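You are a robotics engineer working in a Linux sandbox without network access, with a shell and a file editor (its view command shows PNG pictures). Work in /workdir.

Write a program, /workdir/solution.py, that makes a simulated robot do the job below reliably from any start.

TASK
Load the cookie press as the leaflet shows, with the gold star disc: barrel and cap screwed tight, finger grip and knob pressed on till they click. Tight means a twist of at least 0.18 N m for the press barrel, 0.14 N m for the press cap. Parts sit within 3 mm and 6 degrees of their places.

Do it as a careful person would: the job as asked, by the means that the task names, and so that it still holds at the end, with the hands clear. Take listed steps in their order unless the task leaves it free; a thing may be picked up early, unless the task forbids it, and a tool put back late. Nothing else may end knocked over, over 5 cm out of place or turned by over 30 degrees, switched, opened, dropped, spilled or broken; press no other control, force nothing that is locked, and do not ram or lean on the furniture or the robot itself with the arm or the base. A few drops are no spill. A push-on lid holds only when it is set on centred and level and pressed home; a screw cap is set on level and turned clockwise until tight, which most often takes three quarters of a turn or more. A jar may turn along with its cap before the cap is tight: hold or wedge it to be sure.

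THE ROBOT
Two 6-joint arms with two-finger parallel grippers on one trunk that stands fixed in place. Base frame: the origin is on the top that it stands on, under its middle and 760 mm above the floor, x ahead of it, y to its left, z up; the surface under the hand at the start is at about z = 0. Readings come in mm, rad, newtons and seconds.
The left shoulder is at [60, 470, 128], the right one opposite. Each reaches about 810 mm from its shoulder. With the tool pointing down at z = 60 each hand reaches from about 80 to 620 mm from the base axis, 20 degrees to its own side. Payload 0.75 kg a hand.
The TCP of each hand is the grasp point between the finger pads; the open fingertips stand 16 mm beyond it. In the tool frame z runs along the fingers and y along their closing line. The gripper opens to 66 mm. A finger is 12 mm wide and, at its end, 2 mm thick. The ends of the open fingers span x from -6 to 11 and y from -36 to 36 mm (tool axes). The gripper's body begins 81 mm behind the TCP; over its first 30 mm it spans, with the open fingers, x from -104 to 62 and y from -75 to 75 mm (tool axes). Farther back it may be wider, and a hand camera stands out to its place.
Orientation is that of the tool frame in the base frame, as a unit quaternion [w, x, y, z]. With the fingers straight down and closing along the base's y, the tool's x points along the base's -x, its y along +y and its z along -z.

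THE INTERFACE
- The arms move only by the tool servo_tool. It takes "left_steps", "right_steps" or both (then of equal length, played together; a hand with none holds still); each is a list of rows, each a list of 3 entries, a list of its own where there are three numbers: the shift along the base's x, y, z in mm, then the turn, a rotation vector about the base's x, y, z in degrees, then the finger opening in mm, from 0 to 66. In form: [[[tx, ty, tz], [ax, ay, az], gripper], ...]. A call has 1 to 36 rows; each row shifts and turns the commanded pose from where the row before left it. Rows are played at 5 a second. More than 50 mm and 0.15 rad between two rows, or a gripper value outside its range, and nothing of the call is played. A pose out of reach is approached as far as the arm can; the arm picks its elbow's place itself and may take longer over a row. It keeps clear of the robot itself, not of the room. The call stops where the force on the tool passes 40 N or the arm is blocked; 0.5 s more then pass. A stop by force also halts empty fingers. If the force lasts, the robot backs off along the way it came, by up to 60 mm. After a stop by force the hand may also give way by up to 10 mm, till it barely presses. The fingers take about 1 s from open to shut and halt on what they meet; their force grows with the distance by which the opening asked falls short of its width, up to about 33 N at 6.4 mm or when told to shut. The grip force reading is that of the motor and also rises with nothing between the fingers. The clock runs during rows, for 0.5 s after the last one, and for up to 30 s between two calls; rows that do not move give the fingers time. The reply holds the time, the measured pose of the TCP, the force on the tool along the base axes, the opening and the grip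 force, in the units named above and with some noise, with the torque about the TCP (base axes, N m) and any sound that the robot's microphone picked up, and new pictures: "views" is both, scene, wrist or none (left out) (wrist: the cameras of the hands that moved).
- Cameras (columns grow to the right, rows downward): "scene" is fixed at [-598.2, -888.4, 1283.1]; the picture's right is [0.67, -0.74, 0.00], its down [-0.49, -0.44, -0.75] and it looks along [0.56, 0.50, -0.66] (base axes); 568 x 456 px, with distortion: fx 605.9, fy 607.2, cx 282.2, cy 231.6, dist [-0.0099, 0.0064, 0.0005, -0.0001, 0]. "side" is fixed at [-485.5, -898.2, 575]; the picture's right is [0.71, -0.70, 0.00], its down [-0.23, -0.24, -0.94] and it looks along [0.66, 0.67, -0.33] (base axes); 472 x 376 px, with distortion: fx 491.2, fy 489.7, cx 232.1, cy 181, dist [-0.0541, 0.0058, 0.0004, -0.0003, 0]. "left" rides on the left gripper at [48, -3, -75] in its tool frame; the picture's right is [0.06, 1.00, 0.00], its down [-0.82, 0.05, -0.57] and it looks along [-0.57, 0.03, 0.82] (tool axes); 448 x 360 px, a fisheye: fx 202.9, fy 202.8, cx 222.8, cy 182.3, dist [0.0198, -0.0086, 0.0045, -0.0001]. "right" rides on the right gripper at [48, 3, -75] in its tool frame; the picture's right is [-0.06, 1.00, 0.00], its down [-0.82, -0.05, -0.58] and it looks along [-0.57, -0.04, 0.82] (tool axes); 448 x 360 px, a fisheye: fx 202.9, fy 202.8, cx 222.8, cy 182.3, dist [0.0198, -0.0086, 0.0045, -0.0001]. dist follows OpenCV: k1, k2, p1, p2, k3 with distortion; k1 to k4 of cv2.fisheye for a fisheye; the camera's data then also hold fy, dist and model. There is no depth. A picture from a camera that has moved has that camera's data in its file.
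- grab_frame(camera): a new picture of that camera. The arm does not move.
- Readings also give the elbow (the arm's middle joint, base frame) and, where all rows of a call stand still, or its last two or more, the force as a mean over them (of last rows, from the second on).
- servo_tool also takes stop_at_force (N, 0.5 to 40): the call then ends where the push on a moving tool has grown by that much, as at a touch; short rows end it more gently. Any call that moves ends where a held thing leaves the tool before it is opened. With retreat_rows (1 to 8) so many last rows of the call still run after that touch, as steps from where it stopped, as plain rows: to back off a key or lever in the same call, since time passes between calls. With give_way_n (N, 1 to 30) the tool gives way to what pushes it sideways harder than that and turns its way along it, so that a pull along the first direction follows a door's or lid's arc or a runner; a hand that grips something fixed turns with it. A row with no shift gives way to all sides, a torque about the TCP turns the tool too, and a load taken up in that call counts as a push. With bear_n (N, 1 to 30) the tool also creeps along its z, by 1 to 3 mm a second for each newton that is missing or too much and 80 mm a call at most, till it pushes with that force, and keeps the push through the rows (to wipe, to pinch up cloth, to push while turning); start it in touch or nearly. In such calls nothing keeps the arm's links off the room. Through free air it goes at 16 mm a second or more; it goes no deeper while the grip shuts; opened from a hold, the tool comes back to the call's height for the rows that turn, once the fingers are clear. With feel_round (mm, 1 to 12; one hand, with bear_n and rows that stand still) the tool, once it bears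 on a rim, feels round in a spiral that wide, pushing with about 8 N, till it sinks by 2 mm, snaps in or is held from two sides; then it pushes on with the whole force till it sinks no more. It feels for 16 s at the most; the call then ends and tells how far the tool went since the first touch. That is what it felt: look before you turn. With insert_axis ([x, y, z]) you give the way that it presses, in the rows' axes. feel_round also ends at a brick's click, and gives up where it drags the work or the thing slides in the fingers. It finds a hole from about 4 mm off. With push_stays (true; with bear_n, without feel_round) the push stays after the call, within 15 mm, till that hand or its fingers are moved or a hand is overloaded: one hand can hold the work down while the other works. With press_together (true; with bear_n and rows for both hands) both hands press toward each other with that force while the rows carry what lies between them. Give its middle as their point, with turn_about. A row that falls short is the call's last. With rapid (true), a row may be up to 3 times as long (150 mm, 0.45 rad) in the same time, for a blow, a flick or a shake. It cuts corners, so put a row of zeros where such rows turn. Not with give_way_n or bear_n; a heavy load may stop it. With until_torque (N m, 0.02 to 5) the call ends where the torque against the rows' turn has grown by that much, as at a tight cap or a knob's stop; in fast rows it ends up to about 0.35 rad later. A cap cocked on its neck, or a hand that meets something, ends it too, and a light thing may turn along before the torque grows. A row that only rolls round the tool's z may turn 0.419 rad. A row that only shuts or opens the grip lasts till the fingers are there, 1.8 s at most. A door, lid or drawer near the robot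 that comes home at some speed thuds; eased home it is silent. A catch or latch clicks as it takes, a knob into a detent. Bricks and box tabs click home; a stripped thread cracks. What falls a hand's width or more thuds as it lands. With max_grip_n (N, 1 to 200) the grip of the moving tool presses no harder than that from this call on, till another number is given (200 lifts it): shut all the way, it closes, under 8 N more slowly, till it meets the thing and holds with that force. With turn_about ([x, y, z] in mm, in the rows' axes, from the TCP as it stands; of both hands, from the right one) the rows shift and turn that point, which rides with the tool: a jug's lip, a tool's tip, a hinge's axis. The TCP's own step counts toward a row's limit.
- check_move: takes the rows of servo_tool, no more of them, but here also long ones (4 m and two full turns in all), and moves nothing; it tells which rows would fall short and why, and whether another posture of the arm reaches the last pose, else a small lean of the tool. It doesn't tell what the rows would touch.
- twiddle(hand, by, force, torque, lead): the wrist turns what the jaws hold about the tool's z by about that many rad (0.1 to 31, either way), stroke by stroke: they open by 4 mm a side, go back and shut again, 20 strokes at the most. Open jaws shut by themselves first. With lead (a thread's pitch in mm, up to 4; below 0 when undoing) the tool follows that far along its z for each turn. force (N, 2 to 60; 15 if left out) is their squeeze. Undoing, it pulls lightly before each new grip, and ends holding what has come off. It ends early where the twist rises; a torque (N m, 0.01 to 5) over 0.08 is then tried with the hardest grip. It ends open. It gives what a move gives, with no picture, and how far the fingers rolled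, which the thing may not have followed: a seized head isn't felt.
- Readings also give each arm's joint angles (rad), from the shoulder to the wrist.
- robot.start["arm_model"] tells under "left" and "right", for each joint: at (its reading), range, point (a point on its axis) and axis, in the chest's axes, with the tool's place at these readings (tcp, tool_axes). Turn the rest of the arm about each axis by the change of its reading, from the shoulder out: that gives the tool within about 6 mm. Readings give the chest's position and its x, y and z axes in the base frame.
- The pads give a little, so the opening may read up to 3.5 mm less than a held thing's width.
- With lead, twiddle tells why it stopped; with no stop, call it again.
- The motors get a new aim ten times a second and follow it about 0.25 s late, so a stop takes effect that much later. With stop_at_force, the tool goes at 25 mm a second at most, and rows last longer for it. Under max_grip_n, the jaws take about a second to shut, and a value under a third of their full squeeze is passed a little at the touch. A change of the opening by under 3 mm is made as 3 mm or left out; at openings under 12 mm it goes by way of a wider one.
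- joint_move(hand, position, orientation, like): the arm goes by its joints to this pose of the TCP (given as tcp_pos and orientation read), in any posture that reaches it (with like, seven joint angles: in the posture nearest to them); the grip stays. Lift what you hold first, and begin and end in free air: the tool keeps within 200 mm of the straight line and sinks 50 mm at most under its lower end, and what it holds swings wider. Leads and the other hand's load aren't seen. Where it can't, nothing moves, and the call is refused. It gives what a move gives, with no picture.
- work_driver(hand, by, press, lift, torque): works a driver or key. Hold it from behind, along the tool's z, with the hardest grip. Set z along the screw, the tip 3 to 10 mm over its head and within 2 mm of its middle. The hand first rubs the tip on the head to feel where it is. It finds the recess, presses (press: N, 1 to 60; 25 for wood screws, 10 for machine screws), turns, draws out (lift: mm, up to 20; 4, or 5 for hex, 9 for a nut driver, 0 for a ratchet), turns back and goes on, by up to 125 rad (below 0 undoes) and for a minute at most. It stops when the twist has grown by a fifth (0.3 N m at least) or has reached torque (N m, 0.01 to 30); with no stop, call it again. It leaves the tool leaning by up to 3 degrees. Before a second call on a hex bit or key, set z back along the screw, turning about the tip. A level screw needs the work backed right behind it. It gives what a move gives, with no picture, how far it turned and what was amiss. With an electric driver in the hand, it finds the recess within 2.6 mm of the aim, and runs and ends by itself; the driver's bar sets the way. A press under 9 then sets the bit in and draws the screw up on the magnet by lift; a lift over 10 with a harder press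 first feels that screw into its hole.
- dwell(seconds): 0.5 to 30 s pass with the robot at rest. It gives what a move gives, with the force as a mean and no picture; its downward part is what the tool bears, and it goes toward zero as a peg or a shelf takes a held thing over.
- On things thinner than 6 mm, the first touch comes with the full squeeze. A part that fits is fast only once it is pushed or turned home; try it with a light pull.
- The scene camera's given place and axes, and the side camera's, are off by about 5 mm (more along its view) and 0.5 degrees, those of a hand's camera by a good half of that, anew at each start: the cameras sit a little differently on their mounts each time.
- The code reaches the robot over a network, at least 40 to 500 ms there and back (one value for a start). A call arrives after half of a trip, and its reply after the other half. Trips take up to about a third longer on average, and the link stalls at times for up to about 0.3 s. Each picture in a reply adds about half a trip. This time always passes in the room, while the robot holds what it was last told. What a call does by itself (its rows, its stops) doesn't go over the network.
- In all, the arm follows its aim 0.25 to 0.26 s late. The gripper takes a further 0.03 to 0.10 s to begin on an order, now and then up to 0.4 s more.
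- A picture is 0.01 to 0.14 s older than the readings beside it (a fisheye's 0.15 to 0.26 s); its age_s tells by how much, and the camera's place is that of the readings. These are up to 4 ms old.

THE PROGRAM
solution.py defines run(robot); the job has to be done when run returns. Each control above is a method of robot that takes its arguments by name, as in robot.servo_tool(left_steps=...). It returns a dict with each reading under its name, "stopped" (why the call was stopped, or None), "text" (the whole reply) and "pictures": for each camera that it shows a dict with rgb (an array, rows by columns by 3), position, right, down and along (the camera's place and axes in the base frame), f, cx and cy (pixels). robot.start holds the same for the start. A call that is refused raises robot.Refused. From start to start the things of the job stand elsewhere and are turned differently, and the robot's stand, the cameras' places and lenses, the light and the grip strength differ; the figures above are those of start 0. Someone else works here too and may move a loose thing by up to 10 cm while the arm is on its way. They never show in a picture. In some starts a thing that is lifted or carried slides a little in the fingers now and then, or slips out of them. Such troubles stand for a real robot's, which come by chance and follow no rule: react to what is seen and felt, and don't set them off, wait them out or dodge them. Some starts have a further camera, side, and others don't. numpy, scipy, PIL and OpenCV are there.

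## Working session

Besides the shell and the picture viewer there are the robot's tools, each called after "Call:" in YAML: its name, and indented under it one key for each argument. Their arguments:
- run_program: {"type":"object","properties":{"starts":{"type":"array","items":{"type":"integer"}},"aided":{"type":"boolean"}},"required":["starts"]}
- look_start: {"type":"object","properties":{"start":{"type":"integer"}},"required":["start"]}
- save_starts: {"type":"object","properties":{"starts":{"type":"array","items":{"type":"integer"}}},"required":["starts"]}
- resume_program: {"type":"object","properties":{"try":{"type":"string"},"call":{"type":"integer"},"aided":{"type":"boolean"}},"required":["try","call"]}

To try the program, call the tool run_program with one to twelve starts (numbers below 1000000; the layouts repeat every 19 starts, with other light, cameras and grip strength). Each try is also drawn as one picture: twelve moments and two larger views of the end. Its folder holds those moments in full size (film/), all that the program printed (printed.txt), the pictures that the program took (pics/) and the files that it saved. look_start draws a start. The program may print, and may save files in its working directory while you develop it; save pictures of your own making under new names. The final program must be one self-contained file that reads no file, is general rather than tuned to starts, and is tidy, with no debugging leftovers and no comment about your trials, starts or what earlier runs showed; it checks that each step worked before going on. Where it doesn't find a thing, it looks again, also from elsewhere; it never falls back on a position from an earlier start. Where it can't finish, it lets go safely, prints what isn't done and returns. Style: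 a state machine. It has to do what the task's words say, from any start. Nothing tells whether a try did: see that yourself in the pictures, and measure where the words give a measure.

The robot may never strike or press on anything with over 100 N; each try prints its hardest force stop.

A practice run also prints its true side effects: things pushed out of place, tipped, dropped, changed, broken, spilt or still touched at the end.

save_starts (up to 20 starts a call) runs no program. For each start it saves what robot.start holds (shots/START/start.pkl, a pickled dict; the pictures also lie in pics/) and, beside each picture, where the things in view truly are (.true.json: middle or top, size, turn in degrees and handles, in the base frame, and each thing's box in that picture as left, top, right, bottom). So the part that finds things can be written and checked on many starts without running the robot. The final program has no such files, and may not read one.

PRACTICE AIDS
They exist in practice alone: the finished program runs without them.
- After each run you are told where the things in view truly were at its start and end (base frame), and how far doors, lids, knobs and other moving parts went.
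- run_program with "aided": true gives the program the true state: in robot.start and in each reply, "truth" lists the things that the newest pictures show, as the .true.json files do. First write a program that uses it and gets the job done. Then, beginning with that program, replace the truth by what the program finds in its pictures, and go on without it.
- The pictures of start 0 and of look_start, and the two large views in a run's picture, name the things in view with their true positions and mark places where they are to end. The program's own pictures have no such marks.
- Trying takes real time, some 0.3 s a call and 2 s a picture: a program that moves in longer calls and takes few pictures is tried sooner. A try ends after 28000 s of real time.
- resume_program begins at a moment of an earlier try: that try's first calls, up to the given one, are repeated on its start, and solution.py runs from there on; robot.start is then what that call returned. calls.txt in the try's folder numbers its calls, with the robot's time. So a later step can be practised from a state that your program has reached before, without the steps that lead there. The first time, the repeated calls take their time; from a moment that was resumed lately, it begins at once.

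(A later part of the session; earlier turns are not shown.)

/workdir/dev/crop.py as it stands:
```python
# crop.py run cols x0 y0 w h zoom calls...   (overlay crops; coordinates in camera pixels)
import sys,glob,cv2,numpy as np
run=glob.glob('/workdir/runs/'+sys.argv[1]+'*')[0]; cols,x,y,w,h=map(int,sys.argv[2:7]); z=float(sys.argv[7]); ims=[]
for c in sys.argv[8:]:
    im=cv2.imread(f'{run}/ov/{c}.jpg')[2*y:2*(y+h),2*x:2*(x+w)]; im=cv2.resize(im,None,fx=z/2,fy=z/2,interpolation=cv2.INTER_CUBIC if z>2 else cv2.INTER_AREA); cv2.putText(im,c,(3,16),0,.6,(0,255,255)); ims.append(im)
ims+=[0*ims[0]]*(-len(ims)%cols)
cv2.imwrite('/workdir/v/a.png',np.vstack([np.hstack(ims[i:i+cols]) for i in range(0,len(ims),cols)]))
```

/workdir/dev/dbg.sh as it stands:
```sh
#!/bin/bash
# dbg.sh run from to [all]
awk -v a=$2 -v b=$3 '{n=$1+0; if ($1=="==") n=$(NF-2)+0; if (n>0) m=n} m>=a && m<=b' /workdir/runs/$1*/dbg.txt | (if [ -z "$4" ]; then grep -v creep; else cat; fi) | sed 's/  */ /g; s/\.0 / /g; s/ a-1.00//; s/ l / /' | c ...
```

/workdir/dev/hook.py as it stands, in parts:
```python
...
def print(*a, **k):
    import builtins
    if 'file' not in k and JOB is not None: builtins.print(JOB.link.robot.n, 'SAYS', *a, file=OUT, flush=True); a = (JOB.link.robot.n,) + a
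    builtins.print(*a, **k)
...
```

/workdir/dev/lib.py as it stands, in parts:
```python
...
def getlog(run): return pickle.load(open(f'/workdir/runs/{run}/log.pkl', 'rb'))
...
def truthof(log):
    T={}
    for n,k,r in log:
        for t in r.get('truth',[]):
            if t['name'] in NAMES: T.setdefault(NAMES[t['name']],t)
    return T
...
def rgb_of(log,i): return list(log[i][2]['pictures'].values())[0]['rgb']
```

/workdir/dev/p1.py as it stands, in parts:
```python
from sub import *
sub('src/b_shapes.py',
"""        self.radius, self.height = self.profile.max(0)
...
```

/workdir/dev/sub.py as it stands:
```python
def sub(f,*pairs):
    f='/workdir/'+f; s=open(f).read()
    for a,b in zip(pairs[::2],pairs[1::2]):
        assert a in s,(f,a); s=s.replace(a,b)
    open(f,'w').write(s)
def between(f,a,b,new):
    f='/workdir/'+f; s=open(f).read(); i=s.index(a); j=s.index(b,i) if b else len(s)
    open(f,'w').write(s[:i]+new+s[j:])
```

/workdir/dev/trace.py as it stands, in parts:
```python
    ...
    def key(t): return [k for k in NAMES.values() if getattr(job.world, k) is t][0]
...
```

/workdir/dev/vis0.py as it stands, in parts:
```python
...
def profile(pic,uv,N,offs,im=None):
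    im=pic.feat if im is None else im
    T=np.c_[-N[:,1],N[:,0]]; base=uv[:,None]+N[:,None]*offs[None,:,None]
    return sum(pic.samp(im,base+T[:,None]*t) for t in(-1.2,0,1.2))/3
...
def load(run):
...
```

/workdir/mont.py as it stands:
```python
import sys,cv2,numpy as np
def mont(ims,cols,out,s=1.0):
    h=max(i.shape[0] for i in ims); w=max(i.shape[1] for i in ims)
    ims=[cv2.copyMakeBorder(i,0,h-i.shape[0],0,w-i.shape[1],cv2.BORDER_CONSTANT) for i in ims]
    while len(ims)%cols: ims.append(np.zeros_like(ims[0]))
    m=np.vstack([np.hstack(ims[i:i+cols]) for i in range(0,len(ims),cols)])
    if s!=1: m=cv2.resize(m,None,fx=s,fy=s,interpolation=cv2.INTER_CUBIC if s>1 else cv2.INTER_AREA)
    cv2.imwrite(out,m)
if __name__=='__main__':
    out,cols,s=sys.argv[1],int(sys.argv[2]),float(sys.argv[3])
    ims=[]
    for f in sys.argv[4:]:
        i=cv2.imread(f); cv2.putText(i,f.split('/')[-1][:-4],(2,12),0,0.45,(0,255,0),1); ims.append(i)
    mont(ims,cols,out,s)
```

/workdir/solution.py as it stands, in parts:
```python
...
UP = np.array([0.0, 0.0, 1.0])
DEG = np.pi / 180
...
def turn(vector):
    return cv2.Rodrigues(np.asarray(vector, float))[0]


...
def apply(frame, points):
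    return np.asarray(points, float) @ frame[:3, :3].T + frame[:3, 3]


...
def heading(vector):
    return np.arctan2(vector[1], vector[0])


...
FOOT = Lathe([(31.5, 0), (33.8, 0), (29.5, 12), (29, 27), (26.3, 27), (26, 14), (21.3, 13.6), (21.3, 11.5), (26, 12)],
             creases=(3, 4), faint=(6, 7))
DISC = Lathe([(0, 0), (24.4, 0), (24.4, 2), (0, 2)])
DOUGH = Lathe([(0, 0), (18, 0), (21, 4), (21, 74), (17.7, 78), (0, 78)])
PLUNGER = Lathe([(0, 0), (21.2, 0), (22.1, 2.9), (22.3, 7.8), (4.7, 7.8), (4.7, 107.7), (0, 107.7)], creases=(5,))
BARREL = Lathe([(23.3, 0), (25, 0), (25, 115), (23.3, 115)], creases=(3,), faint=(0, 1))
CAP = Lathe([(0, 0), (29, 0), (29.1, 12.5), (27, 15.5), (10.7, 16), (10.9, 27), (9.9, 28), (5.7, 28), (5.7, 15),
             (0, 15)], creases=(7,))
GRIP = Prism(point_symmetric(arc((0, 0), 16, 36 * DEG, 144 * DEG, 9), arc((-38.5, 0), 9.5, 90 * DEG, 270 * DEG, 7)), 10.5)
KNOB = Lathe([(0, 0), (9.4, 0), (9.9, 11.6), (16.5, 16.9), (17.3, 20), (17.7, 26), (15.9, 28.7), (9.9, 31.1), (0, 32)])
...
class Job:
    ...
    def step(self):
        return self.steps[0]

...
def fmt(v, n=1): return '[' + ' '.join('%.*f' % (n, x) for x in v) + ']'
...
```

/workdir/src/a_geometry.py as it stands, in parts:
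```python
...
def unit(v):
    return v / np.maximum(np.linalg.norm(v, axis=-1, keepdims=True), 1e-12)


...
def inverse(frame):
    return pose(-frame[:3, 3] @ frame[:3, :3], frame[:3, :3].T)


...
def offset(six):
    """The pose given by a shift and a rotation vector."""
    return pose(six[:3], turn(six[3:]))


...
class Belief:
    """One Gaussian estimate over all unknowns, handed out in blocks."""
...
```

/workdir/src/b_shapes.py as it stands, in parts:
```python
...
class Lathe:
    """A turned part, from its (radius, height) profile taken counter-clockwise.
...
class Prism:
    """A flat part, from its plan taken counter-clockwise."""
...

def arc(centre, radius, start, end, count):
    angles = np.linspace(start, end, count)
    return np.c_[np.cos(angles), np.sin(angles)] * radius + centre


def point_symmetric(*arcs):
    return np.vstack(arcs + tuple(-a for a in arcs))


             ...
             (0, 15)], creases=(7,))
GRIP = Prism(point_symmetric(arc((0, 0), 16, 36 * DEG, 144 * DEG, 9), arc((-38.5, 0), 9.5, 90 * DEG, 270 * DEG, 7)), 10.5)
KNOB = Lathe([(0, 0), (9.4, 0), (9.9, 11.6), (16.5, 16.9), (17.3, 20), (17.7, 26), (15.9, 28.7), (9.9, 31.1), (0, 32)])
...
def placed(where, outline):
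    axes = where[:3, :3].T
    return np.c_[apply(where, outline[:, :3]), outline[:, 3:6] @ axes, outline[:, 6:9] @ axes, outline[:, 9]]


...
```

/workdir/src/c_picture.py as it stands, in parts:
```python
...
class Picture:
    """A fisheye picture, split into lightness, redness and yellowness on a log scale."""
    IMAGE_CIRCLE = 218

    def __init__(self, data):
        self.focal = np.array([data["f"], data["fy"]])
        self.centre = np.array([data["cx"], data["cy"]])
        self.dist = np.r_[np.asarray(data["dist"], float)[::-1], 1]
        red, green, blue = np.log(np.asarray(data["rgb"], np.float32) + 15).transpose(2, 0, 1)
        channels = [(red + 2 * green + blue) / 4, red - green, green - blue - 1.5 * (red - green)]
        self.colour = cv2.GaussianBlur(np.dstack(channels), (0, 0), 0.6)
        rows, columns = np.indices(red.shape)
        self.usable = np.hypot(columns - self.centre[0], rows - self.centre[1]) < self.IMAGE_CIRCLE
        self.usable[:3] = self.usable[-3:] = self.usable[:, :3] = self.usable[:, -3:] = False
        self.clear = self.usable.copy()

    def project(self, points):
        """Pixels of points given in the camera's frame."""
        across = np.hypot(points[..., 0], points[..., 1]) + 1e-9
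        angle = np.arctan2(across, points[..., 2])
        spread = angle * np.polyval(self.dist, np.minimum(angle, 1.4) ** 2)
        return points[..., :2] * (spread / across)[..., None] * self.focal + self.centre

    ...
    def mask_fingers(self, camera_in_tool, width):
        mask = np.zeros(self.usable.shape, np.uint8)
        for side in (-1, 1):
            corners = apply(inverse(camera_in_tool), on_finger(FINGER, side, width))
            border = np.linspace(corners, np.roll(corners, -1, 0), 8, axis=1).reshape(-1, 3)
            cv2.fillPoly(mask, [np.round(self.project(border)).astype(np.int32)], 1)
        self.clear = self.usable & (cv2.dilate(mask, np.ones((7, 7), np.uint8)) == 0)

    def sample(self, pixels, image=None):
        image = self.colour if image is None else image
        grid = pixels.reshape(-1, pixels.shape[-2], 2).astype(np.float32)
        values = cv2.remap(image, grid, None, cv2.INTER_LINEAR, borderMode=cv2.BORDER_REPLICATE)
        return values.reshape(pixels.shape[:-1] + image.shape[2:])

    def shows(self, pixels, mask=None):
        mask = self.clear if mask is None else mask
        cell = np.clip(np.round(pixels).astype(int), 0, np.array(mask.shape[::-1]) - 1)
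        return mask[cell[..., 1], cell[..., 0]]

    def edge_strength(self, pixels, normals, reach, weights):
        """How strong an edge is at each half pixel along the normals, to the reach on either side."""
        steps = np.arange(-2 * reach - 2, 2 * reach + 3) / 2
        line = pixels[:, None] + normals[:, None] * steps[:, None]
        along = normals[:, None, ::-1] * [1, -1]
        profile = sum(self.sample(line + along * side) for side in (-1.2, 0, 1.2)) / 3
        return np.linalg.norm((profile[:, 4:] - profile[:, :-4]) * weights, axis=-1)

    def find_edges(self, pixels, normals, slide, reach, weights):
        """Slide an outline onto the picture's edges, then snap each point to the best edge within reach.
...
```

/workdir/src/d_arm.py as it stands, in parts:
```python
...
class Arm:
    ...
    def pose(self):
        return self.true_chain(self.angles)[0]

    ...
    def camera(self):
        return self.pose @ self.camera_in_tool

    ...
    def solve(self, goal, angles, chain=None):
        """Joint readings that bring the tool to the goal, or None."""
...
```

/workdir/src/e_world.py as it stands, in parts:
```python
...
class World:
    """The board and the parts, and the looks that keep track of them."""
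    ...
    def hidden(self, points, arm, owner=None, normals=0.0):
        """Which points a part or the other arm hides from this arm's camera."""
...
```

View /workdir/v/a.png

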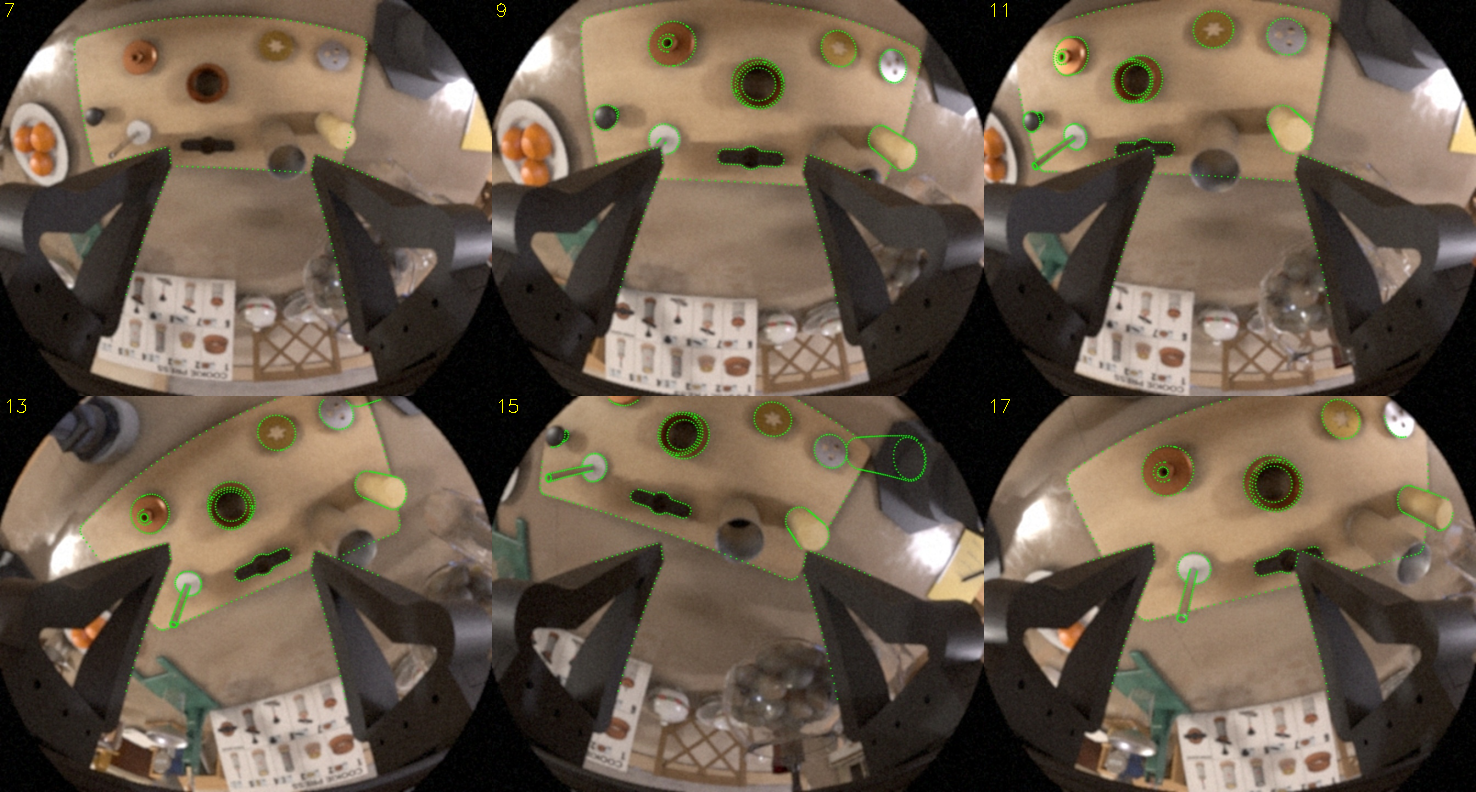

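```bash
cd /workdir; for s in 26 27 30 33 35; do grep "==" runs/019_start$s/dbg.txt | grep -E "(CARRY|PRESS|CHECK) finger" | awk '{printf "%s %s; ", $2, $(NF-2)}'; echo; done; dev/dbg.sh 019_start30 455 530 all | sed 's/ Tz[^w]*w [0-9.]*//; s/cap \[.*true/cap true/' | cut -c1-150; cd dev; python3 - <<'E'
from lib import *
for s in (19,21,23,24,26,27,30,33,35):
    log=getlog(f'019_start{s}'); A=truthof(log[:1]); B=truthof(log[1:])
    print(s,[(k,A[k]['centre'],B[k]['centre']) for k in A if k in B and np.linalg.norm(np.subtract(A[k]['centre'],B[k]['centre']))>3],end='')
E
```

```text
CARRY 463; 
CARRY 429; PRESS 580; CHECK 598; 
CARRY 461; 
CARRY 504; PRESS 651; CHECK 673; 
CARRY 472; PRESS 519; CHECK 538; 
455 creep z 20.8 [-0.1 -0.2 -0.3] F [-0.5 0 2.3] 
456 creep z 19.5 [-0.3 -0.2 -0.4] F [0.4 -0.3 2.4] 
457 look grip [299.1 109.1 12.1] t0 a0.60 (true [295 108 12] y-93 t0) 
458 grip 0 200 force 32.8 F [0.7 0.2 2.3] 
459 look grip [299 109 12.3] t0.2 a0.72 (true [294 108 12] y-93 t0) cap true [188 126 129] y31 t0) rel [5.7 -0.1 18.5 -19.6 0.0]
460 glide [299 108 55] [0.8 -0.3 6.2] yaw 102 lean 20 F [0.4 -1.8 -3.1] 
461 look grip [298.1 109.6 35.8] t1.6 a0.75 (true [293 108 35] y-93 t1) cap true [188 126 129] y31 t0) rel [5.6 0.1 18.8 -19.2 -0.2]
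== CARRY finger grip t 668 call 461 cpu 43
462 glide [298 108 93] [0.1 -0.1 -0.6] yaw 102 lean 21 F [1.3 -0.5 -3.1] 
463 look grip [298.3 109.5 74.6] t1.2 a0.73 (true [293 109 73] y-93 t1) cap true [188 126 129] y31 t0) rel [5.7 -0.2 18 -19.6 -0.1]
464 glide [299 107 130] [-0.1 0.9 0.1] yaw 102 lean 21 F [0.4 -0.7 -3.0] 
465 look grip [298.9 108.1 111.8] t0.4 a0.84 (true [294 107 110] y-93 t1) cap true [188 126 129] y31 t0) rel [5.8 -0.5 17.4 -19.9 0.2]
466 glide [290 119 199] [-1.6 -0.7 -2.8] yaw 15 lean 1 F [3.4 -6 2.2] 
467 look grip [283.9 117 181.3] t20.2 a0.90 (true [281 117 163] y179 t20) cap true [188 126 129] y31 t0) rel [5.9 -0.3 17.6 -20.1 0.4]
468 glide [276 128 263] [1.4 -0.8 -1.5] yaw -72 lean 20 F [3.6 -5.1 1.6] 
469 look grip [275.8 128.3 244.8] t1.1 a0.94 (true [272 127 243] y93 t0) cap true [188 126 129] y31 t0) rel [6 -0.2 17.5 -20.3 0.7]
470 glide [235 127 263] [-0 0.6 -1.1] yaw -72 lean 19 F [2.2 -4.1 2.2] 
471 look grip [235 126.8 244.4] t1.9 a0.93 (true [231 125 242] y93 t1) cap true [188 126 129] y31 t0) rel [6 -0.3 17.5 -20.4 0.9]
472 glide [193 128 261] [-0.2 -0.6 0.5] yaw -72 lean 20 F [1.1 -4.9 1.6] 
473 look grip [192.8 128.2 242.6] t1.8 a0.82 (true [188 126 240] y93 t1) cap true [188 126 129] y31 t0) rel [6.1 -0.2 17.5 -20.5 1.1]
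474 look grip [192.8 128.2 242.6] t1.9 a0.86 (true [188 126 240] y93 t1) cap true [188 126 129] y31 t0) rel [6.1 -0.2 17.4 -20.5 1.2]
475 glide [194 128 247] [-0.5 -0.8 -0.1] yaw -72 lean 21 F [1.5 -4.4 1.8] 
476 look grip [193.9 127.3 228.1] t0.5 a0.83 (true [190 125 225] y93 t1) cap true [188 126 129] y31 t0) rel [6.1 -0.3 17.4 -20.5 1.3]
477 creep z 226.5 [0.2 0.2 -1.4] F [1.5 -2.9 1.6] 
478 creep z 224.3 [0.2 0.2 -0.8] F [1.8 -3.3 1.7] 
479 creep z 219.2 [0.2 -0.4 2.1] F [2.1 -5.1 1.9] 
480 creep z 217.1 [-0.2 -0.3 -0.9] F [1.8 -4 2.0] 
481 creep z 216.3 [0 -0 -0.3] F [1 -3.8 1.4] 
482 look grip [193.4 126.5 216.3] t0.2 a0.83 (true [189 124 213] y93 t2) cap true [188 126 129] y31 t0) rel [6.1 -0.3 17.4 -20.6 1.4]
483 creep z 215.9 [-0.1 0.1 -0.9] F [1 -3.3 2.0] 
484 creep z 212.8 [0.2 -0.6 1.8] F [1 -3.8 2.1] 
485 creep z 212.7 [0.3 -0.5 -0.2] F [1.6 -3.9 0.7] 
486 creep z 212.8 [0.2 -0.6 -0.3] F [0.7 -3.2 0.9] 
487 creep z 213.1 [-0.1 0.7 -0.6] F [1.3 -4 1.6] 
488 creep z 212.4 [-0.1 0.3 0.4] F [1.8 -4.3 1.6] 
489 creep z 211.2 [0 0.4 -0.0] F [1.5 -4.8 1.0] 
490 creep z 211.2 [0.2 0.5 -1.3] F [0.3 -2.6 0.8] 
491 creep z 210.2 [-0.1 -0.2 -0.3] F [1.3 -3.3 1.4] 
492 creep z 208.5 [-0.2 -0.3 0.4] F [1.3 -3.1 1.6] 
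493 creep z 204.5 [0.1 -0.9 -0.0] F [2.2 -3.4 2.0] 
494 creep z 199.8 [0.1 -0.1 0.6] F [1.4 -3.3 1.8] 
495 creep z 197.8 [-0.4 0.2 -0.8] F [1.9 -2.3 0.8] 
496 creep z 197.8 [0 0.5 -0.8] F [1.7 -1.5 1.2] 
497 creep z 195.9 [-0 -0.2 1.1] F [1.8 -3.5 1.0] 
498 glide [194 127 191] [-0.3 0.1 1.6] yaw -73 lean 21 F [-0.2 -0.3 2.0] 
499 look grip [193.9 126.3 172.3] t0.4 a0.90 (true [190 124 170] y93 t1) cap true [188 126 129] y31 t0) rel [6.1 -0.3 17.4 -20.6 1.4]
500 creep z 169.1 [0.3 0.2 0.1] F [0.4 0.3 0.8] 
501 creep z 166.9 [0.5 0 -0.8] F [0.9 -1.2 2.4] 
502 creep z 162.7 [-0 0 1.2] F [0.2 -0.9 1.8] 
503 creep z 160.7 [0.3 -0.5 1.2] F [-0.3 -1.6 0.3] 
504 look grip [193.6 127.2 160.7] t0.2 a0.81 (true [189 125 158] y93 t2) cap true [188 126 129] y31 t0) rel [6.1 -0.4 17.3 -20.6 1.5]
505 creep z 160.2 [0.1 0.4 -0.8] F [1.1 -0.8 2.5] 
506 creep z 159.3 [0.5 0 -0.3] F [-0.6 -0.3 2.1] 
507 creep z 159.4 [0.3 0.4 -1.5] F [-0.5 -1.2 5.9] 
508 creep z 159.3 [0.3 0.3 -1.2] F [-0.2 0.2 5.8] 
509 creep z 159.2 [0.4 0.2 -1.3] F [-1.4 1.7 7.2] 
510 glide [194 128 188] [-0.3 -0.3 0.3] yaw -73 lean 21 F [0.1 -0.7 -3.1] 
511 look grip [193.9 126.9 169.6] t0.3 a0.94 (true [190 125 167] y93 t2) cap true [188 126 129] y31 t0) rel [6.1 -0.6 17.2 -21 1.5]
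512 creep z 168.3 [0.4 -0.7 -1.8] F [2 -4.3 0.6] 
513 creep z 165.5 [0.1 -0.9 -0.2] F [2.7 -4.5 2.1] 
514 creep z 163 [-0 0.1 -0.5] F [2.2 -3.7 1.7] 
515 creep z 162.5 [0.4 0 -0.6] F [1.1 -3.7 0.9] 
516 creep z 160.6 [0.4 0 1.3] F [1.2 -4.3 0.6] 
517 look grip [193.4 126.3 160.7] t0.8 a0.95 (true [190 125 157] y93 t3) cap true [188 126 129] y31 t0) rel [6.1 -0.6 17.2 -21 1.5]
518 creep z 160.5 [-1 -0 -1.2] F [1.7 -4 -0.9] 
519 creep z 159.6 [-0.3 -1.2 0.6] F [2.1 -3.9 0.3] 
520 creep z 159.7 [0.5 -0.5 -0.3] F [1.2 -1.5 0.3] 
521 creep z 160.1 [0.3 0.8 -0.6] F [1.4 -3.7 1.4] 
522 creep z 160.1 [-0.2 0.6 -0.3] F [0.7 -3.1 0.0] 
523 creep z 160 [-0.2 0.6 -0.2] F [0.7 -4.2 0.7] 
524 creep z 159.5 [-0.1 0 0.2] F [2.3 -3.9 1.0] 
525 creep z 159.5 [-0.1 0 -1.3] F [1.5 -4.2 1.2] 
526 creep z 159.5 [-0 -0 -1.3] F [1.6 -2.5 3.8] 
527 creep z 159.5 [-0.1 0 -1.3] F [1.4 -1.5 5.8] 
528 creep z 159.5 [-0.1 0 -1.3] F [1.5 -1.7 5.8] 
529 creep z 159.6 [-0.3 0.3 -1.4] F [1.4 -0.9 7.2] 
530 glide [194 127 185] [-0.6 -0.1 2.8] yaw -73 lean 22 F [-1.6 2.8 -2.3] 
19 []21 []23 []24 []26 []27 []30 []33 []35 []
```

```bash
cd /workdir; for s in 26 27 30 33 35; do echo $s; grep "look grip" runs/019_start$s/dbg.txt | grep rel | awk '$6+0<163 && $6+0>150' | sed 's/  */ /g; s/look grip//; s/ y-*[0-9]*//g; s/ a[0-9.-]*//g; s/true //g' | cut -c1-125 | sed -n '1p;3p;$p'; done; grep "look grip" runs/019_start26/dbg.txt | awk '$6+0<163 && $6+0>150 {printf $1" "}'; python3 dev/crop.py 019_start30 3 130 70 190 170 2.6 499 504 517; cp v/a.png v/b.png; python3 dev/crop.py 019_start26 3 130 70 190 170 2.6 $(grep "look grip" runs/019_start26/dbg.txt | awk '$6+0<175 && $6+0>150 {print $1}' | sed -n '2,4p'); python3 -c "
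import cv2,numpy as np; cv2.imwrite('v/a.png',np.vstack([cv2.imread('v/b.png'),cv2.imread('v/a.png')]))"
```

```text
26
504  [197.3 17.3 159.3] t0.4 ([206 20 158] t1) cap [196.9 17.2 129.1] t1.3 ([206 21 129] t0) rel [5.4 0.2 16.5 -20.6 -0.4]
531  [198.3 17.2 160.5] t1.4 ([207 19 159] t1) cap [197.3 17.3 129.2] t1.1 ([206 21 129] t0) rel [5.5 0.4 16.1 -21.3 -1.0]
651  [198.0 17.6 161.5] t1.2 ([207 20 159] t2) cap [197.7 17.6 129.2] t1.0 ([207 21 129] t0) rel [5.6 0.5 16.0 -22.7 -1.8]
27
470  [189.5 123.2 160.8] t0.2 ([188 124 159] t1) cap [188.5 123.7 129.0] t0.5 ([187 126 129] t0) rel [5.9 -0.0 17.9 -20.2 0.5
500  [189.2 123.2 161.4] t1.0 ([188 124 159] t1) cap [188.6 123.6 129.2] t0.5 ([187 126 129] t0) rel [6.1 0.3 17.2 -21.6 -0.3
564  [189.5 123.3 160.0] t1.5 ([188 124 158] t1) cap [188.5 123.5 129.2] t0.6 ([187 126 129] t0) rel [6.3 0.4 16.9 -22.9 -1.1
30
504  [193.6 127.2 160.7] t0.2 ([189 125 158] t2) cap [193.2 126.8 129.9] t1.4 ([188 126 129] t0) rel [6.1 -0.4 17.3 -20.6 1.5
534  [193.6 127.3 161.6] t1.1 ([190 126 159] t1) cap [193.0 126.5 130.0] t1.5 ([188 126 129] t0) rel [6.1 -0.6 17.1 -21.1 1.6
603  [194.0 126.9 162.1] t1.4 ([190 125 160] t1) cap [192.9 126.0 130.0] t1.5 ([189 125 129] t0) rel [6.2 -0.6 17.0 -21.9 1.4
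33
508  [281.6 101.5 162.2] t0.1 ([281 98 161] t1) cap [188.3 127.6 129.4] t1.1 ([188 124 129] t0) rel [5.3 -0.2 16.6 -20.5 0.6]
556  [189.2 127.4 161.2] t0.6 ([189 124 158] t2) cap [188.4 127.2 129.5] t1.5 ([188 124 129] t0) rel [5.5 -0.2 17.0 -20.9 1.6
631  [189.2 126.7 161.6] t1.2 ([189 123 160] t2) cap [188.3 127.1 129.4] t1.6 ([188 124 129] t0) rel [5.4 -0.3 16.9 -21.2 2.1
35
514  [239.3 108.7 160.9] t0.4 ([246 109 160] t2) cap [240.2 110.2 129.3] t1.0 ([247 111 129] t0) rel [5.1 -0.1 17.9 -20.3 1.8
514  [239.3 108.7 160.9] t0.4 ([246 109 160] t2) cap [240.2 110.2 129.3] t1.0 ([247 111 129] t0) rel [5.1 -0.1 17.9 -20.3 1.8
504 515 531 549 585 586 607 634 651 
```

View /workdir/v/a.png

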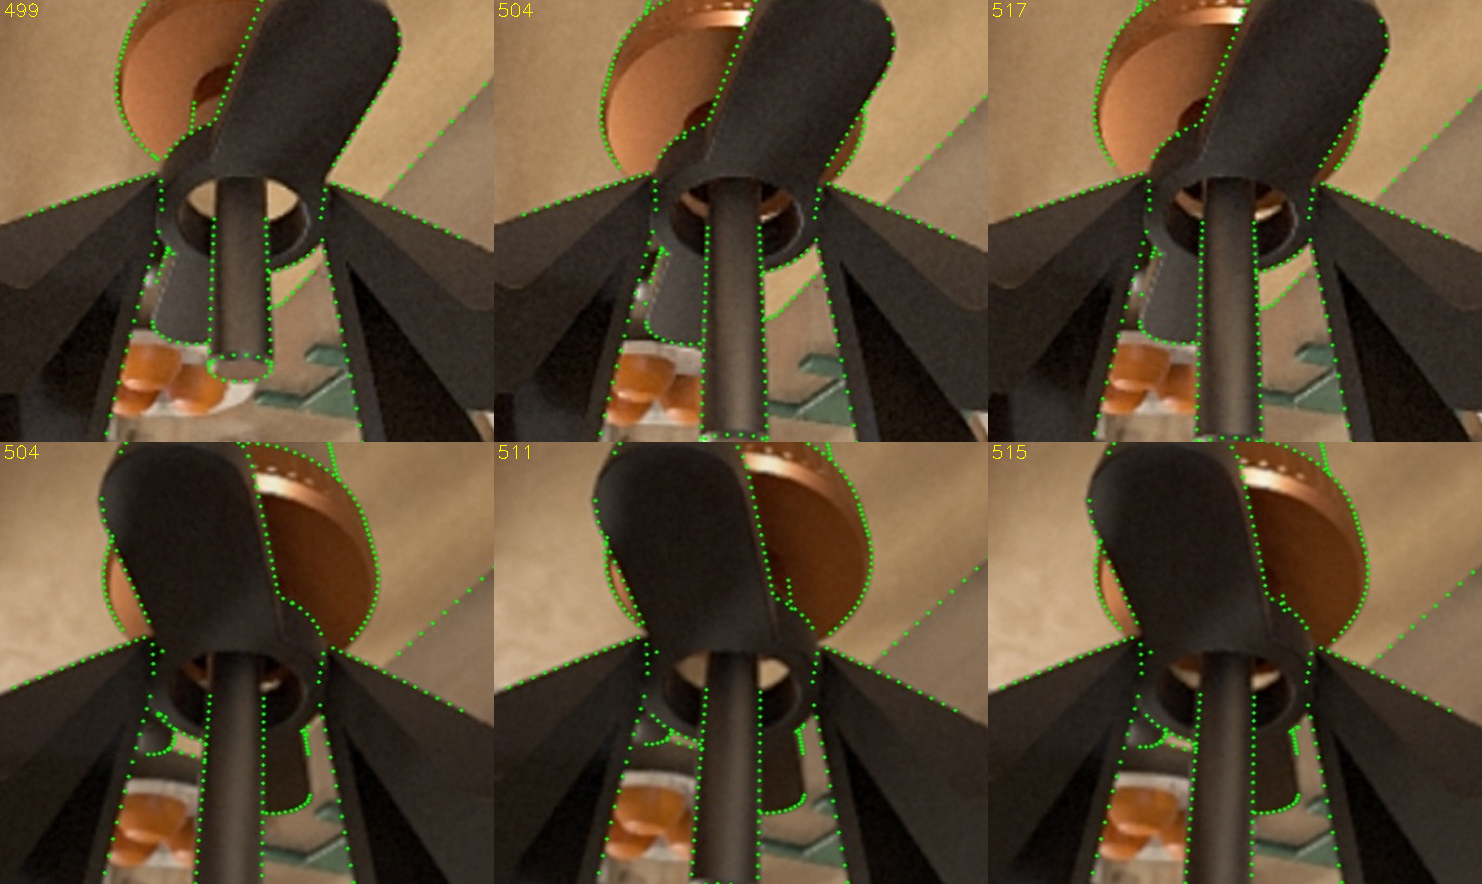

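```bash
cd /workdir/dev; cat > t27.py <<'E'
from lib import *
ims=[]
for run,calls in (('019_start30',(457,467,473)),('019_start35',(470,478,484))):
    log=getlog(run); T=truthof(log)
    for c in calls:
        while log[c][0]!='grab_frame': c+=1
        im=rgb_of(log,c)[55:225,140:310,::-1]; ims.append(cv2.resize((255*(im/255.)**.5).astype('u1'),None,fx=3,fy=3,interpolation=cv2.INTER_CUBIC))
print({k:T[k]['size'] for k in T})
cv2.imwrite('/workdir/v/a.png',np.vstack([np.hstack(ims[:3]),np.hstack(ims[3:])]))
E
python3 t27.py
```

```text
{'foot': [68.0, 68.0, 27.0], 'star': [49.0, 49.0, 2.0], 'dough': [42.0, 42.0, 78.0], 'plunger': [45.0, 45.0, 108.0], 'barrel': [51.0, 51.0, 115.0], 'cap': [58.0, 58.0, 28.0], 'grip': [96.0, 33.0, 11.0], 'knob': [36.0, 36.0, 32.0], 'clover': [49.0, 49.0, 2.0], 'board': [500.0, 260.0, 20.0]}
```

View /workdir/v/a.png

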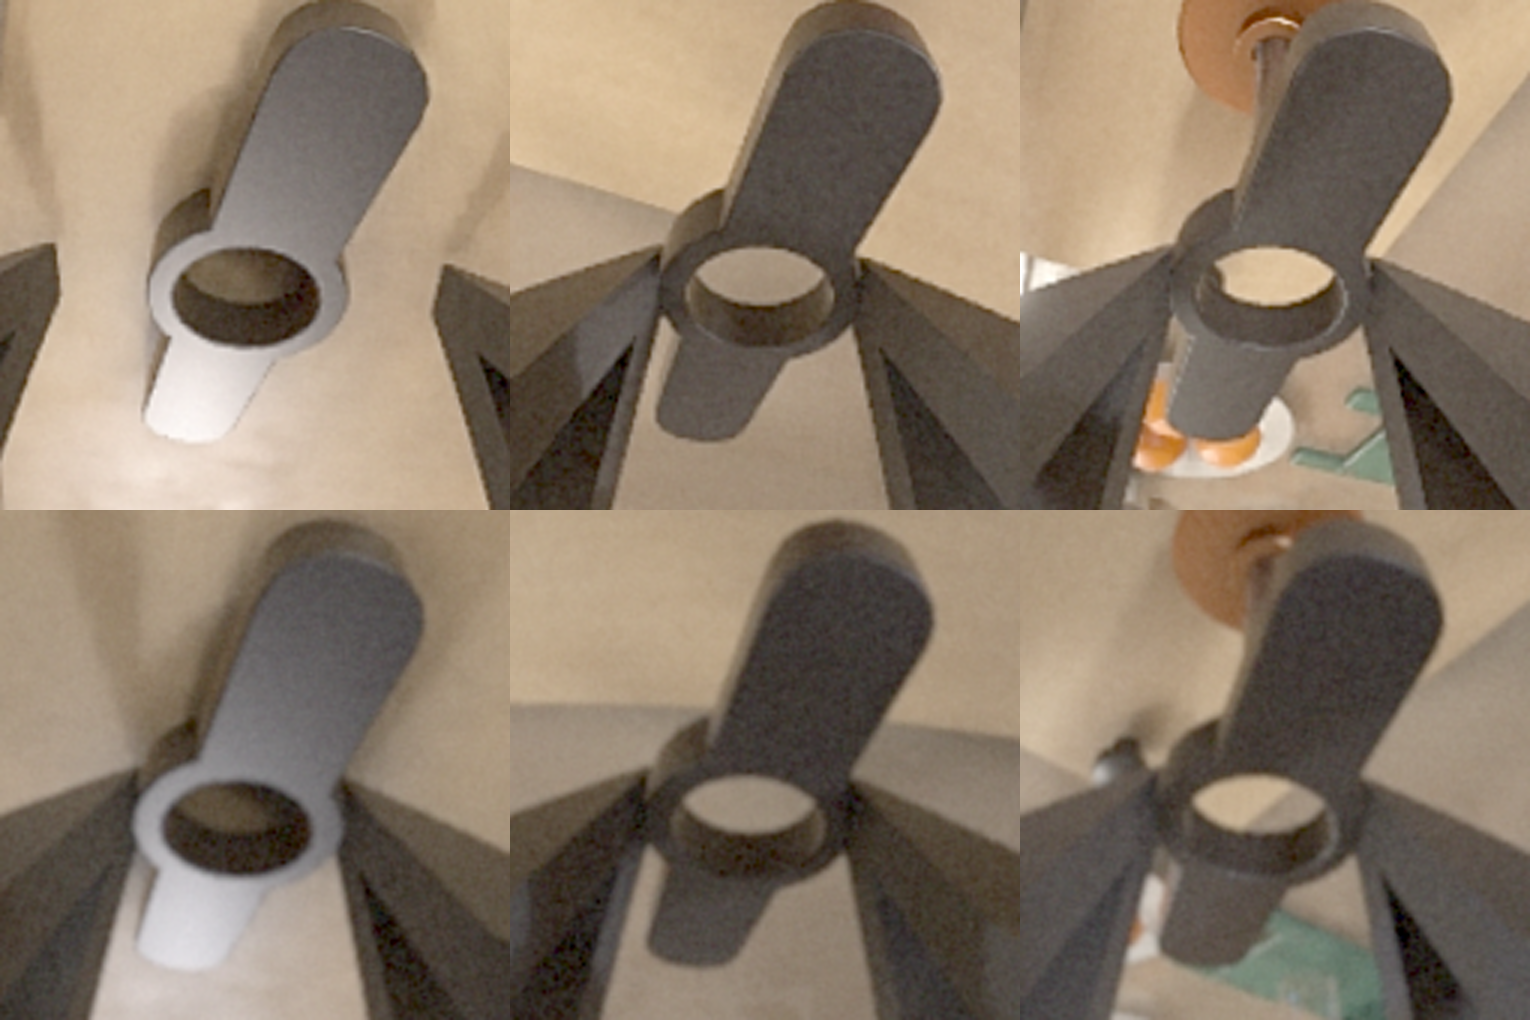

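```bash
cd /workdir/dev; cat > replay.py <<'E'
# replay.py run : re-runs a try's own solution.py on its log and stores looks.pkl
import sys,os,pickle,copy
run='/workdir/runs/'+sys.argv[1]; log=pickle.load(open(run+'/log.pkl','rb'))
os.makedirs('/tmp/rp'+sys.argv[1],exist_ok=True); os.chdir('/tmp/rp'+sys.argv[1])
G={'__name__':'sol'}; exec(open(run+'/solution.py').read(),G)
class R:
    start=log[0][2]; Refused=KeyError; i=0
    def __getattr__(s,n):
        def f(**k):
            s.i+=1; assert log[s.i][0]==n,(s.i,n); return log[s.i][2]
        return f
L=[]
def rec(w,ag,picture,arm,*a,**k):
    J=G['JOB']; key=G['_key']
    L.append(dict(call=J.link.robot.n,side=arm.side,camera=arm.camera,tool=arm.pose,cit=arm.camera_in_tool,width=arm.width,poses={key(t):t.pose for t in [w.board]+w.parts if t.known},
        held=arm.held and key(arm.held),step=key(J.step.part) if J.steps else None,ag={key(t):v for t,v in ag.items() if t not in(1,-1)},true=dict(G['TRUE']),
        fresh=[G['NAMES'].get(t['name']) for t in J.link.robot.log[-1][2].get('truth',[])],data=list(J.link.robot.log[-1][2]['pictures'].values())[0]))
G['_absorbed']=rec; G['Logged'].save=lambda s:0
G['run'](R()); pickle.dump(L,open(run+'/looks.pkl','wb')); print(sys.argv[1],len(L))
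E
for s in 19 21 23 24 26 27 30 33 35; do echo 019_start$s; done | OMP_NUM_THREADS=1 OPENBLAS_NUM_THREADS=1 xargs -P2 -n1 python3 replay.py | grep 019
cat >> lib.py <<'E'
def looks(pat):
    for f in sorted(glob.glob(f'/workdir/runs/{pat}/looks.pkl')):
        for L in pickle.load(open(f,'rb')): L['run']=f.split('/')[-2]; yield L
SH=dict(foot=FOOT,star=DISC,clover=DISC,barrel=BARREL,dough=DOUGH,plunger=PLUNGER,cap=CAP,grip=GRIP,knob=KNOB)
E
cat > bias.py <<'E'
from lib import *
G=[('star','foot',27,0),('barrel','foot',27,0),('dough','barrel',115,0),('plunger','barrel',115,0),('cap','plunger',107.7,15),('cap','barrel',115,0),('grip','plunger',107.7,0),('grip','cap',28,0),('knob','plunger',107.7,0)]
out={g:[] for g in G}
for L in looks(sys.argv[1]):
    for g in G:
        a,b,h,lead=g; P=L['poses']
        if L['held']==a and L['side']=='left' and a in L['fresh']:
            d=apply(P[a],UP*lead)-apply(P[b],UP*h)
            if np.hypot(*d[:2])<6 and 2<d[2]<20:
                est=apply(P[a],UP*SH[a].height/2)-apply(P[b],UP*h); tr=np.subtract(L['true'][a]['centre'],L['true'][b]['centre'])-UP*(h-SH[b].height/2)
                R=turn(UP*heading(-L['tool'][:3,0])); out[g].append(np.r_[(est-tr)@R,(P[a][:3,2]@R)[:2]/DEG,(P[b][:3,2]@R)[:2]/DEG])
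for g,v in out.items():
    if v: print(g[:2],len(v),'mean',fmt(np.mean(v,0)),'sd',fmt(np.std(v,0)))
E
python3 bias.py '019*'
```

```text
019_start19 59
019_start21 67
019_start24 61
019_start23 89
019_start26 111
019_start27 129
019_start30 115
019_start33 129
019_start35 120
('star', 'foot') 20 mean [-0.5 0.0 1.2 0.1 0.1 -0.0 0.0] sd [0.6 0.4 0.6 0.4 0.3 0.0 0.0]
('barrel', 'foot') 18 mean [-1.1 0.3 1.7 -0.0 0.0 0.0 0.0] sd [0.5 0.5 0.4 0.3 0.2 0.0 0.0]
('dough', 'barrel') 15 mean [1.3 -1.5 -2.5 0.3 0.0 0.5 -0.1] sd [1.5 0.6 1.8 0.2 0.2 0.3 0.2]
('plunger', 'barrel') 14 mean [-2.1 0.2 1.0 -0.0 0.0 0.7 -0.1] sd [0.9 0.6 0.6 0.4 0.1 0.3 0.2]
('cap', 'plunger') 10 mean [0.2 0.5 -0.4 -0.0 0.0 -0.1 0.1] sd [0.7 0.5 0.4 0.4 0.1 0.2 0.1]
('cap', 'barrel') 10 mean [0.4 0.4 -0.4 -0.0 -0.0 -0.2 -0.2] sd [0.5 0.5 0.6 0.1 0.1 0.5 0.2]
('grip', 'plunger') 10 mean [-1.3 -0.0 0.7 -0.2 0.2 -0.0 -0.2] sd [0.8 0.6 0.5 0.2 0.2 0.1 0.1]
('grip', 'cap') 61 mean [-1.0 -0.4 0.8 0.3 -0.0 0.3 1.0] sd [0.6 0.7 0.4 0.6 0.2 0.3 0.6]
('knob', 'plunger') 6 mean [-0.4 0.0 1.8 0.1 -0.0 -0.4 0.1] sd [0.2 0.6 0.3 0.2 0.2 0.2 0.1]
```

```bash
cd /workdir/dev; cat > p9.py <<'E'
from sub import *
sub('src/c_picture.py','''    """A fisheye picture, split into lightness, redness and yellowness on a log scale."""
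    IMAGE_CIRCLE = 218
''','''    """A fisheye picture; its colour is split into lightness, redness and yellowness on a log scale."""
    IMAGE_CIRCLE = 218
    CHANNELS = np.float32([(0.25, 0.5, 0.25), (1, -1, 0), (-1.5, 2.5, -1)]).T
''','''        red, green, blue = np.log(np.asarray(data["rgb"], np.float32) + 15).transpose(2, 0, 1)
        channels = [(red + 2 * green + blue) / 4, red - green, green - blue - 1.5 * (red - green)]
        self.colour = cv2.GaussianBlur(np.dstack(channels), (0, 0), 0.6)
        rows, columns = np.indices(red.shape)
''','''        self.light = cv2.GaussianBlur(np.asarray(data["rgb"], np.float32) + 15, (0, 0), 0.6)
        self.colour = np.log(self.light) @ self.CHANNELS
        rows, columns = np.indices(self.light.shape[:2])
''','''        profile = sum(self.sample(line + along * side) for side in (-1.2, 0, 1.2)) / 3
        return np.linalg.norm((profile[:, 4:] - profile[:, :-4]) * weights, axis=-1)
''','''        profile = sum(self.sample(line + along * side, self.light) for side in (-1.2, 0, 1.2))
        change = (profile[:, 4:] - profile[:, :-4]) / profile.mean(1, keepdims=True)
        return np.linalg.norm(change @ self.CHANNELS * weights, axis=-1)
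''')
between('src/b_shapes.py','def arc(centre','def arc(centre','''class Winged(Lathe):
    """A ring with two wings, the ends of a bar that lies flush with its top."""

    def __init__(self, bore, hub, height, bar):
        super().__init__([(bore, 0), (hub, 0), (hub, height), (bore, height)])
        self.hub, self.bar, self.lift = hub, bar, UP * (height - bar.height)
        self.radius, self.hull = bar.radius, np.array([(bar.radius, 0, height)])

    def beyond_hub(self, points):
        return np.hypot(points[..., 0], points[..., 1]) > self.hub - 0.5

    def contains(self, points):
        return super().contains(points) | (self.bar.contains(points - self.lift) & self.beyond_hub(points))

    def outline(self, eye, step):
        ring, wings = super().outline(eye, step), placed(pose(self.lift), self.bar.outline(eye - self.lift, step))
        joined = self.bar.contains(ring[:, :3] - self.lift - UP)
        return np.vstack([ring[~(joined & self.beyond_hub(ring))], wings[self.beyond_hub(wings)]])


''')
between('src/b_shapes.py','GRIP = Prism','KNOB = ','''GRIP = Winged(12.2, 16.4, 11, Prism(point_symmetric(arc((38.5, 0), 9.5, -90 * DEG, 90 * DEG, 7)), 5))
''')
E
python3 p9.py; cat > bundle.py <<'E'
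from lib import *
def wing(w,l,a,b,c,d): return point_symmetric(np.array([(a,-w),(b,-c),(l-.3,-d),(l,0),(l-.3,d),(b,c),(a,w)]))
M=dict(
 grip=(lambda p:Winged(p[0],p[1],p[2],Prism(point_symmetric(arc((p[3]-p[4],0),p[4],-90*DEG,90*DEG,9)),p[5])),[12.2,16.4,11,48,9.5,5],[1,.15,.3,.15,1,2]),
 knob=(lambda p:Lathe([(0,0),(p[0],0),(p[1],p[2]),(p[3],p[4]),(p[5],p[6]),(p[7],p[8]),(p[9],p[10]),(p[11],p[12]),(0,32)]),[10,10,11.6,16.7,16.9,17.9,20,17.9,26,15.9,28.9,9.9,31.3],[.5,.5,1,1,1,.3,1,.3,1,1,1,1,.5]),
 cap=(lambda p:Lathe([(0,0),(p[0],0),(p[0],p[1]),(p[2],p[3]),(p[4],p[3]),(p[4],p[5]),(p[6],p[8]),(p[7],p[8]),(p[7],15),(0,15)],creases=(7,)),[28.9,12.5,27,16,11,27,10,6,28],[.15,1,1,1,.5,.5,1,.5,.3]),
 barrel=(lambda p:Lathe([(p[0],0),(p[1],0),(p[1],p[2]),(p[0],p[2])],creases=(3,),faint=(0,1)),[23.6,25.4,115],[.5,.15,.3]),
 plunger=(lambda p:Lathe([(0,0),(p[0],0),(p[1],p[2]),(p[1],p[3]),(p[4],p[3]),(p[4],p[5]),(0,p[5])],creases=(5,)),[21.4,22.4,2.5,8,5,108],[1,.15,1,1,.5,.3]),
 dough=(lambda p:Lathe([(0,0),(p[0],0),(p[1],p[2]),(p[1],p[3]-p[2]),(p[0],p[3]),(0,p[3])]),[18,21,4,78],[1,.15,1,.3]),
 star=(lambda p:Lathe([(0,0),(p[0],0),(p[0],p[1]),(0,p[1])]),[24.5,2],[.15,.3]),
 foot=(lambda p:Lathe([(31.5,0),(p[0],0),(p[1],p[2]),(p[3],p[4]),(p[5],p[4]),(p[5],p[6]),(p[7],p[6]),(p[7],p[8]),(26,p[8])],creases=(3,4),faint=(6,7)),[33.9,29.5,12,29.2,27,26.4,13.6,21.3,11.5],[.15,.5,1,.5,.3,.5,1,1,1]))
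CON=dict(foot=(0.6,2,1.5),star=(.5,1,2),barrel=(1,2,1.5),dough=(1,1.5,2.5),plunger=(1,2,1),cap=(.6,2,1.5),grip=(1,1,.5),knob=(1,1,.5))
class A: pass
def bundle(k,S,power):
    f,p0,sg=M[k]; p0=np.array(p0,float); sg=np.array(sg); p=p0.copy(); n=len(p); bias=0.
    lk=A(); lk.arms=[]; w=World(lk,Belief()); th=getattr(w,k); X=[np.zeros(6) for _ in S]; pics=[]
    for L in S:
        d=dict(L['data']); d['rgb']=150*(d['rgb']/150.)**power; pc=Picture(d); pc.mask_fingers(L['cit'],L['width']); pics.append(pc)
    for it,reach in enumerate((3,2,1.5,1.5,1.5)):
        H=np.diag(1/np.r_[sg,1]**2)*4; g=np.r_[(p0-p)/sg**2,-bias]*4; res=[]
        shapes=[f(p)]+[f(p+1e-4*np.eye(n)[i]) for i in range(n)]; th.shape=shapes[0]; back=[]
        for L,pc,x in zip(S,pics,X):
            for t in w.parts: t.base=None
            for kk,P in L['poses'].items(): getattr(w,kk).base=P
            th.base=P=L['poses'][k]@offset(x); a=A(); a.camera=L['camera']; C=inverse(a.camera)
            eye=apply(inverse(P),a.camera[:3,3]); O=[s.outline(eye,1.517) for s in shapes]
            if len({len(o) for o in O})>1: back.append(None); continue
            o=placed(P,O[0]); pr=lambda q:pc.project(apply(C,q)); u=pr(o[:,:3]); m=pc.shows(u)&~w.hidden(o[:,:3],a,th,o[:,6:9])
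            if m.sum()<20: back.append(None); continue
            o,u=o[m],u[m]; N=unit(pr(o[:,:3]+.1*o[:,3:6])-u)[:,::-1]*[1,-1]
            mv,st=pc.find_edges(u,N,0,reach,np.array(CON[k])); e=u+N*mv[:,None]
            dl=(pc.sample(e+2*N)-pc.sample(e-2*N))[:,0]; mv=mv-bias*dl
            Jp=np.array([np.sum((pr(apply(P,q[m,:3]))-u)*N,1)/1e-4 for q in O[1:]]+[dl]).T
            Jx=np.array([np.sum((pr(apply(L['poses'][k]@offset(x+1e-5*e),O[0][m,:3]))-u)*N,1)/1e-5 for e in np.eye(6)]).T
            W=np.tanh(st/.2)*np.sqrt(o[:,9])/(1+(mv/(.35*reach))**2)/.7**2; res+=list(mv[st>.08])
            ps=1/np.r_[1.,1,1,np.array([1,1,2])*DEG]**2; Hx=np.linalg.inv(Jx.T@(Jx*W[:,None])+np.diag(ps)); gx=Jx.T@(W*mv)-ps*x; B=Jp.T@(Jx*W[:,None])
            H+=Jp.T@(Jp*W[:,None])-B@Hx@B.T; g+=Jp.T@(W*mv)-B@Hx@gx; back.append((Hx,gx,B))
        d=np.linalg.solve(H,g); p+=d[:n]; bias+=d[n]
        for x,b in zip(X,back):
            if b: x+=b[0]@(b[1]-b[2].T@d)
    print(k,len(S),fmt(p,2),'edge bias %.2f'%bias,'res %.2f'%np.median(np.abs(res)),flush=True)
if __name__=='__main__':
    ALL=list(looks('019*'))
    for k in sys.argv[2:]:
        S=[L for L in ALL if L['ag'].get(k,0)>.55 and np.linalg.norm(L['poses'][k][:3,3]-L['camera'][:3,3])<260]
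        h=[L for L in S if L['held']==k]; o=[L for L in S if L['held']!=k]
        bundle(k,h[::len(h)//25+1]+o[::len(o)//50+1],float(sys.argv[1]))
E
export OMP_NUM_THREADS=1 OPENBLAS_NUM_THREADS=1; (python3 bundle.py 1 grip knob cap star & python3 bundle.py 1 barrel plunger dough foot; wait)
```

```text
barrel 66 [23.98 25.16 114.77] edge bias -0.41 res 0.23
grip 72 [11.82 16.24 10.48 48.10 9.71 4.80] edge bias -0.18 res 0.20
plunger 67 [21.79 22.26 3.28 8.09 4.90 107.70] edge bias -0.25 res 0.20
dough 64 [18.23 20.86 3.95 77.90] edge bias 0.05 res 0.16
knob 53 [10.15 10.49 11.65 17.15 17.06 17.67 18.62 17.71 26.82 16.67 28.24 9.72 31.19] edge bias -0.19 res 0.14
foot 47 [33.88 29.58 12.75 29.40 26.78 26.28 13.37 21.75 11.59] edge bias 0.12 res 0.21
cap 71 [29.16 12.72 26.76 15.56 11.13 27.02 10.33 5.93 27.91] edge bias -0.21 res 0.17
star 72 [24.65 1.71] edge bias -0.15 res 0.18
```

```bash
cd /workdir/dev; export OMP_NUM_THREADS=1 OPENBLAS_NUM_THREADS=1; python3 - <<'E'
from sub import *
sub('src/c_picture.py','''        self.light = cv2.GaussianBlur(np.asarray(data["rgb"], np.float32) + 15, (0, 0), 0.6)
        self.colour = np.log(self.light) @ self.CHANNELS
''','''        self.light = cv2.GaussianBlur((np.asarray(data["rgb"], np.float32) + 15) ** self.GAMMA, (0, 0), 0.6)
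        self.colour = np.log(self.light) @ self.CHANNELS
''','''    CHANNELS = np.float32([(0.25, 0.5, 0.25), (1, -1, 0), (-1.5, 2.5, -1)]).T
''','''    GAMMA = 2.0
    CHANNELS = np.float32([(0.25, 0.5, 0.25), (1, -1, 0), (-1.5, 2.5, -1)]).T / GAMMA
''')
E
(python3 bundle.py 1 grip knob cap star & python3 bundle.py 1 barrel plunger dough foot; wait)
```

```text
barrel 66 [23.95 25.16 114.84] edge bias -0.23 res 0.22
grip 72 [11.82 16.28 10.51 48.14 9.77 4.32] edge bias 0.00 res 0.19
plunger 67 [21.73 22.21 3.36 8.17 4.92 107.67] edge bias -0.04 res 0.20
dough 64 [18.20 20.86 3.94 77.89] edge bias 0.29 res 0.17
knob 53 [10.20 10.52 11.53 17.14 17.00 17.71 18.59 17.69 26.84 16.72 28.22 9.90 31.30] edge bias 0.04 res 0.13
foot 47 [33.95 29.65 12.57 29.40 26.77 26.33 13.29 21.80 11.50] edge bias 0.48 res 0.21
cap 71 [29.14 12.80 26.80 15.50 11.02 27.12 10.16 6.00 28.02] edge bias 0.19 res 0.18
star 72 [24.69 1.69] edge bias 0.30 res 0.21
```

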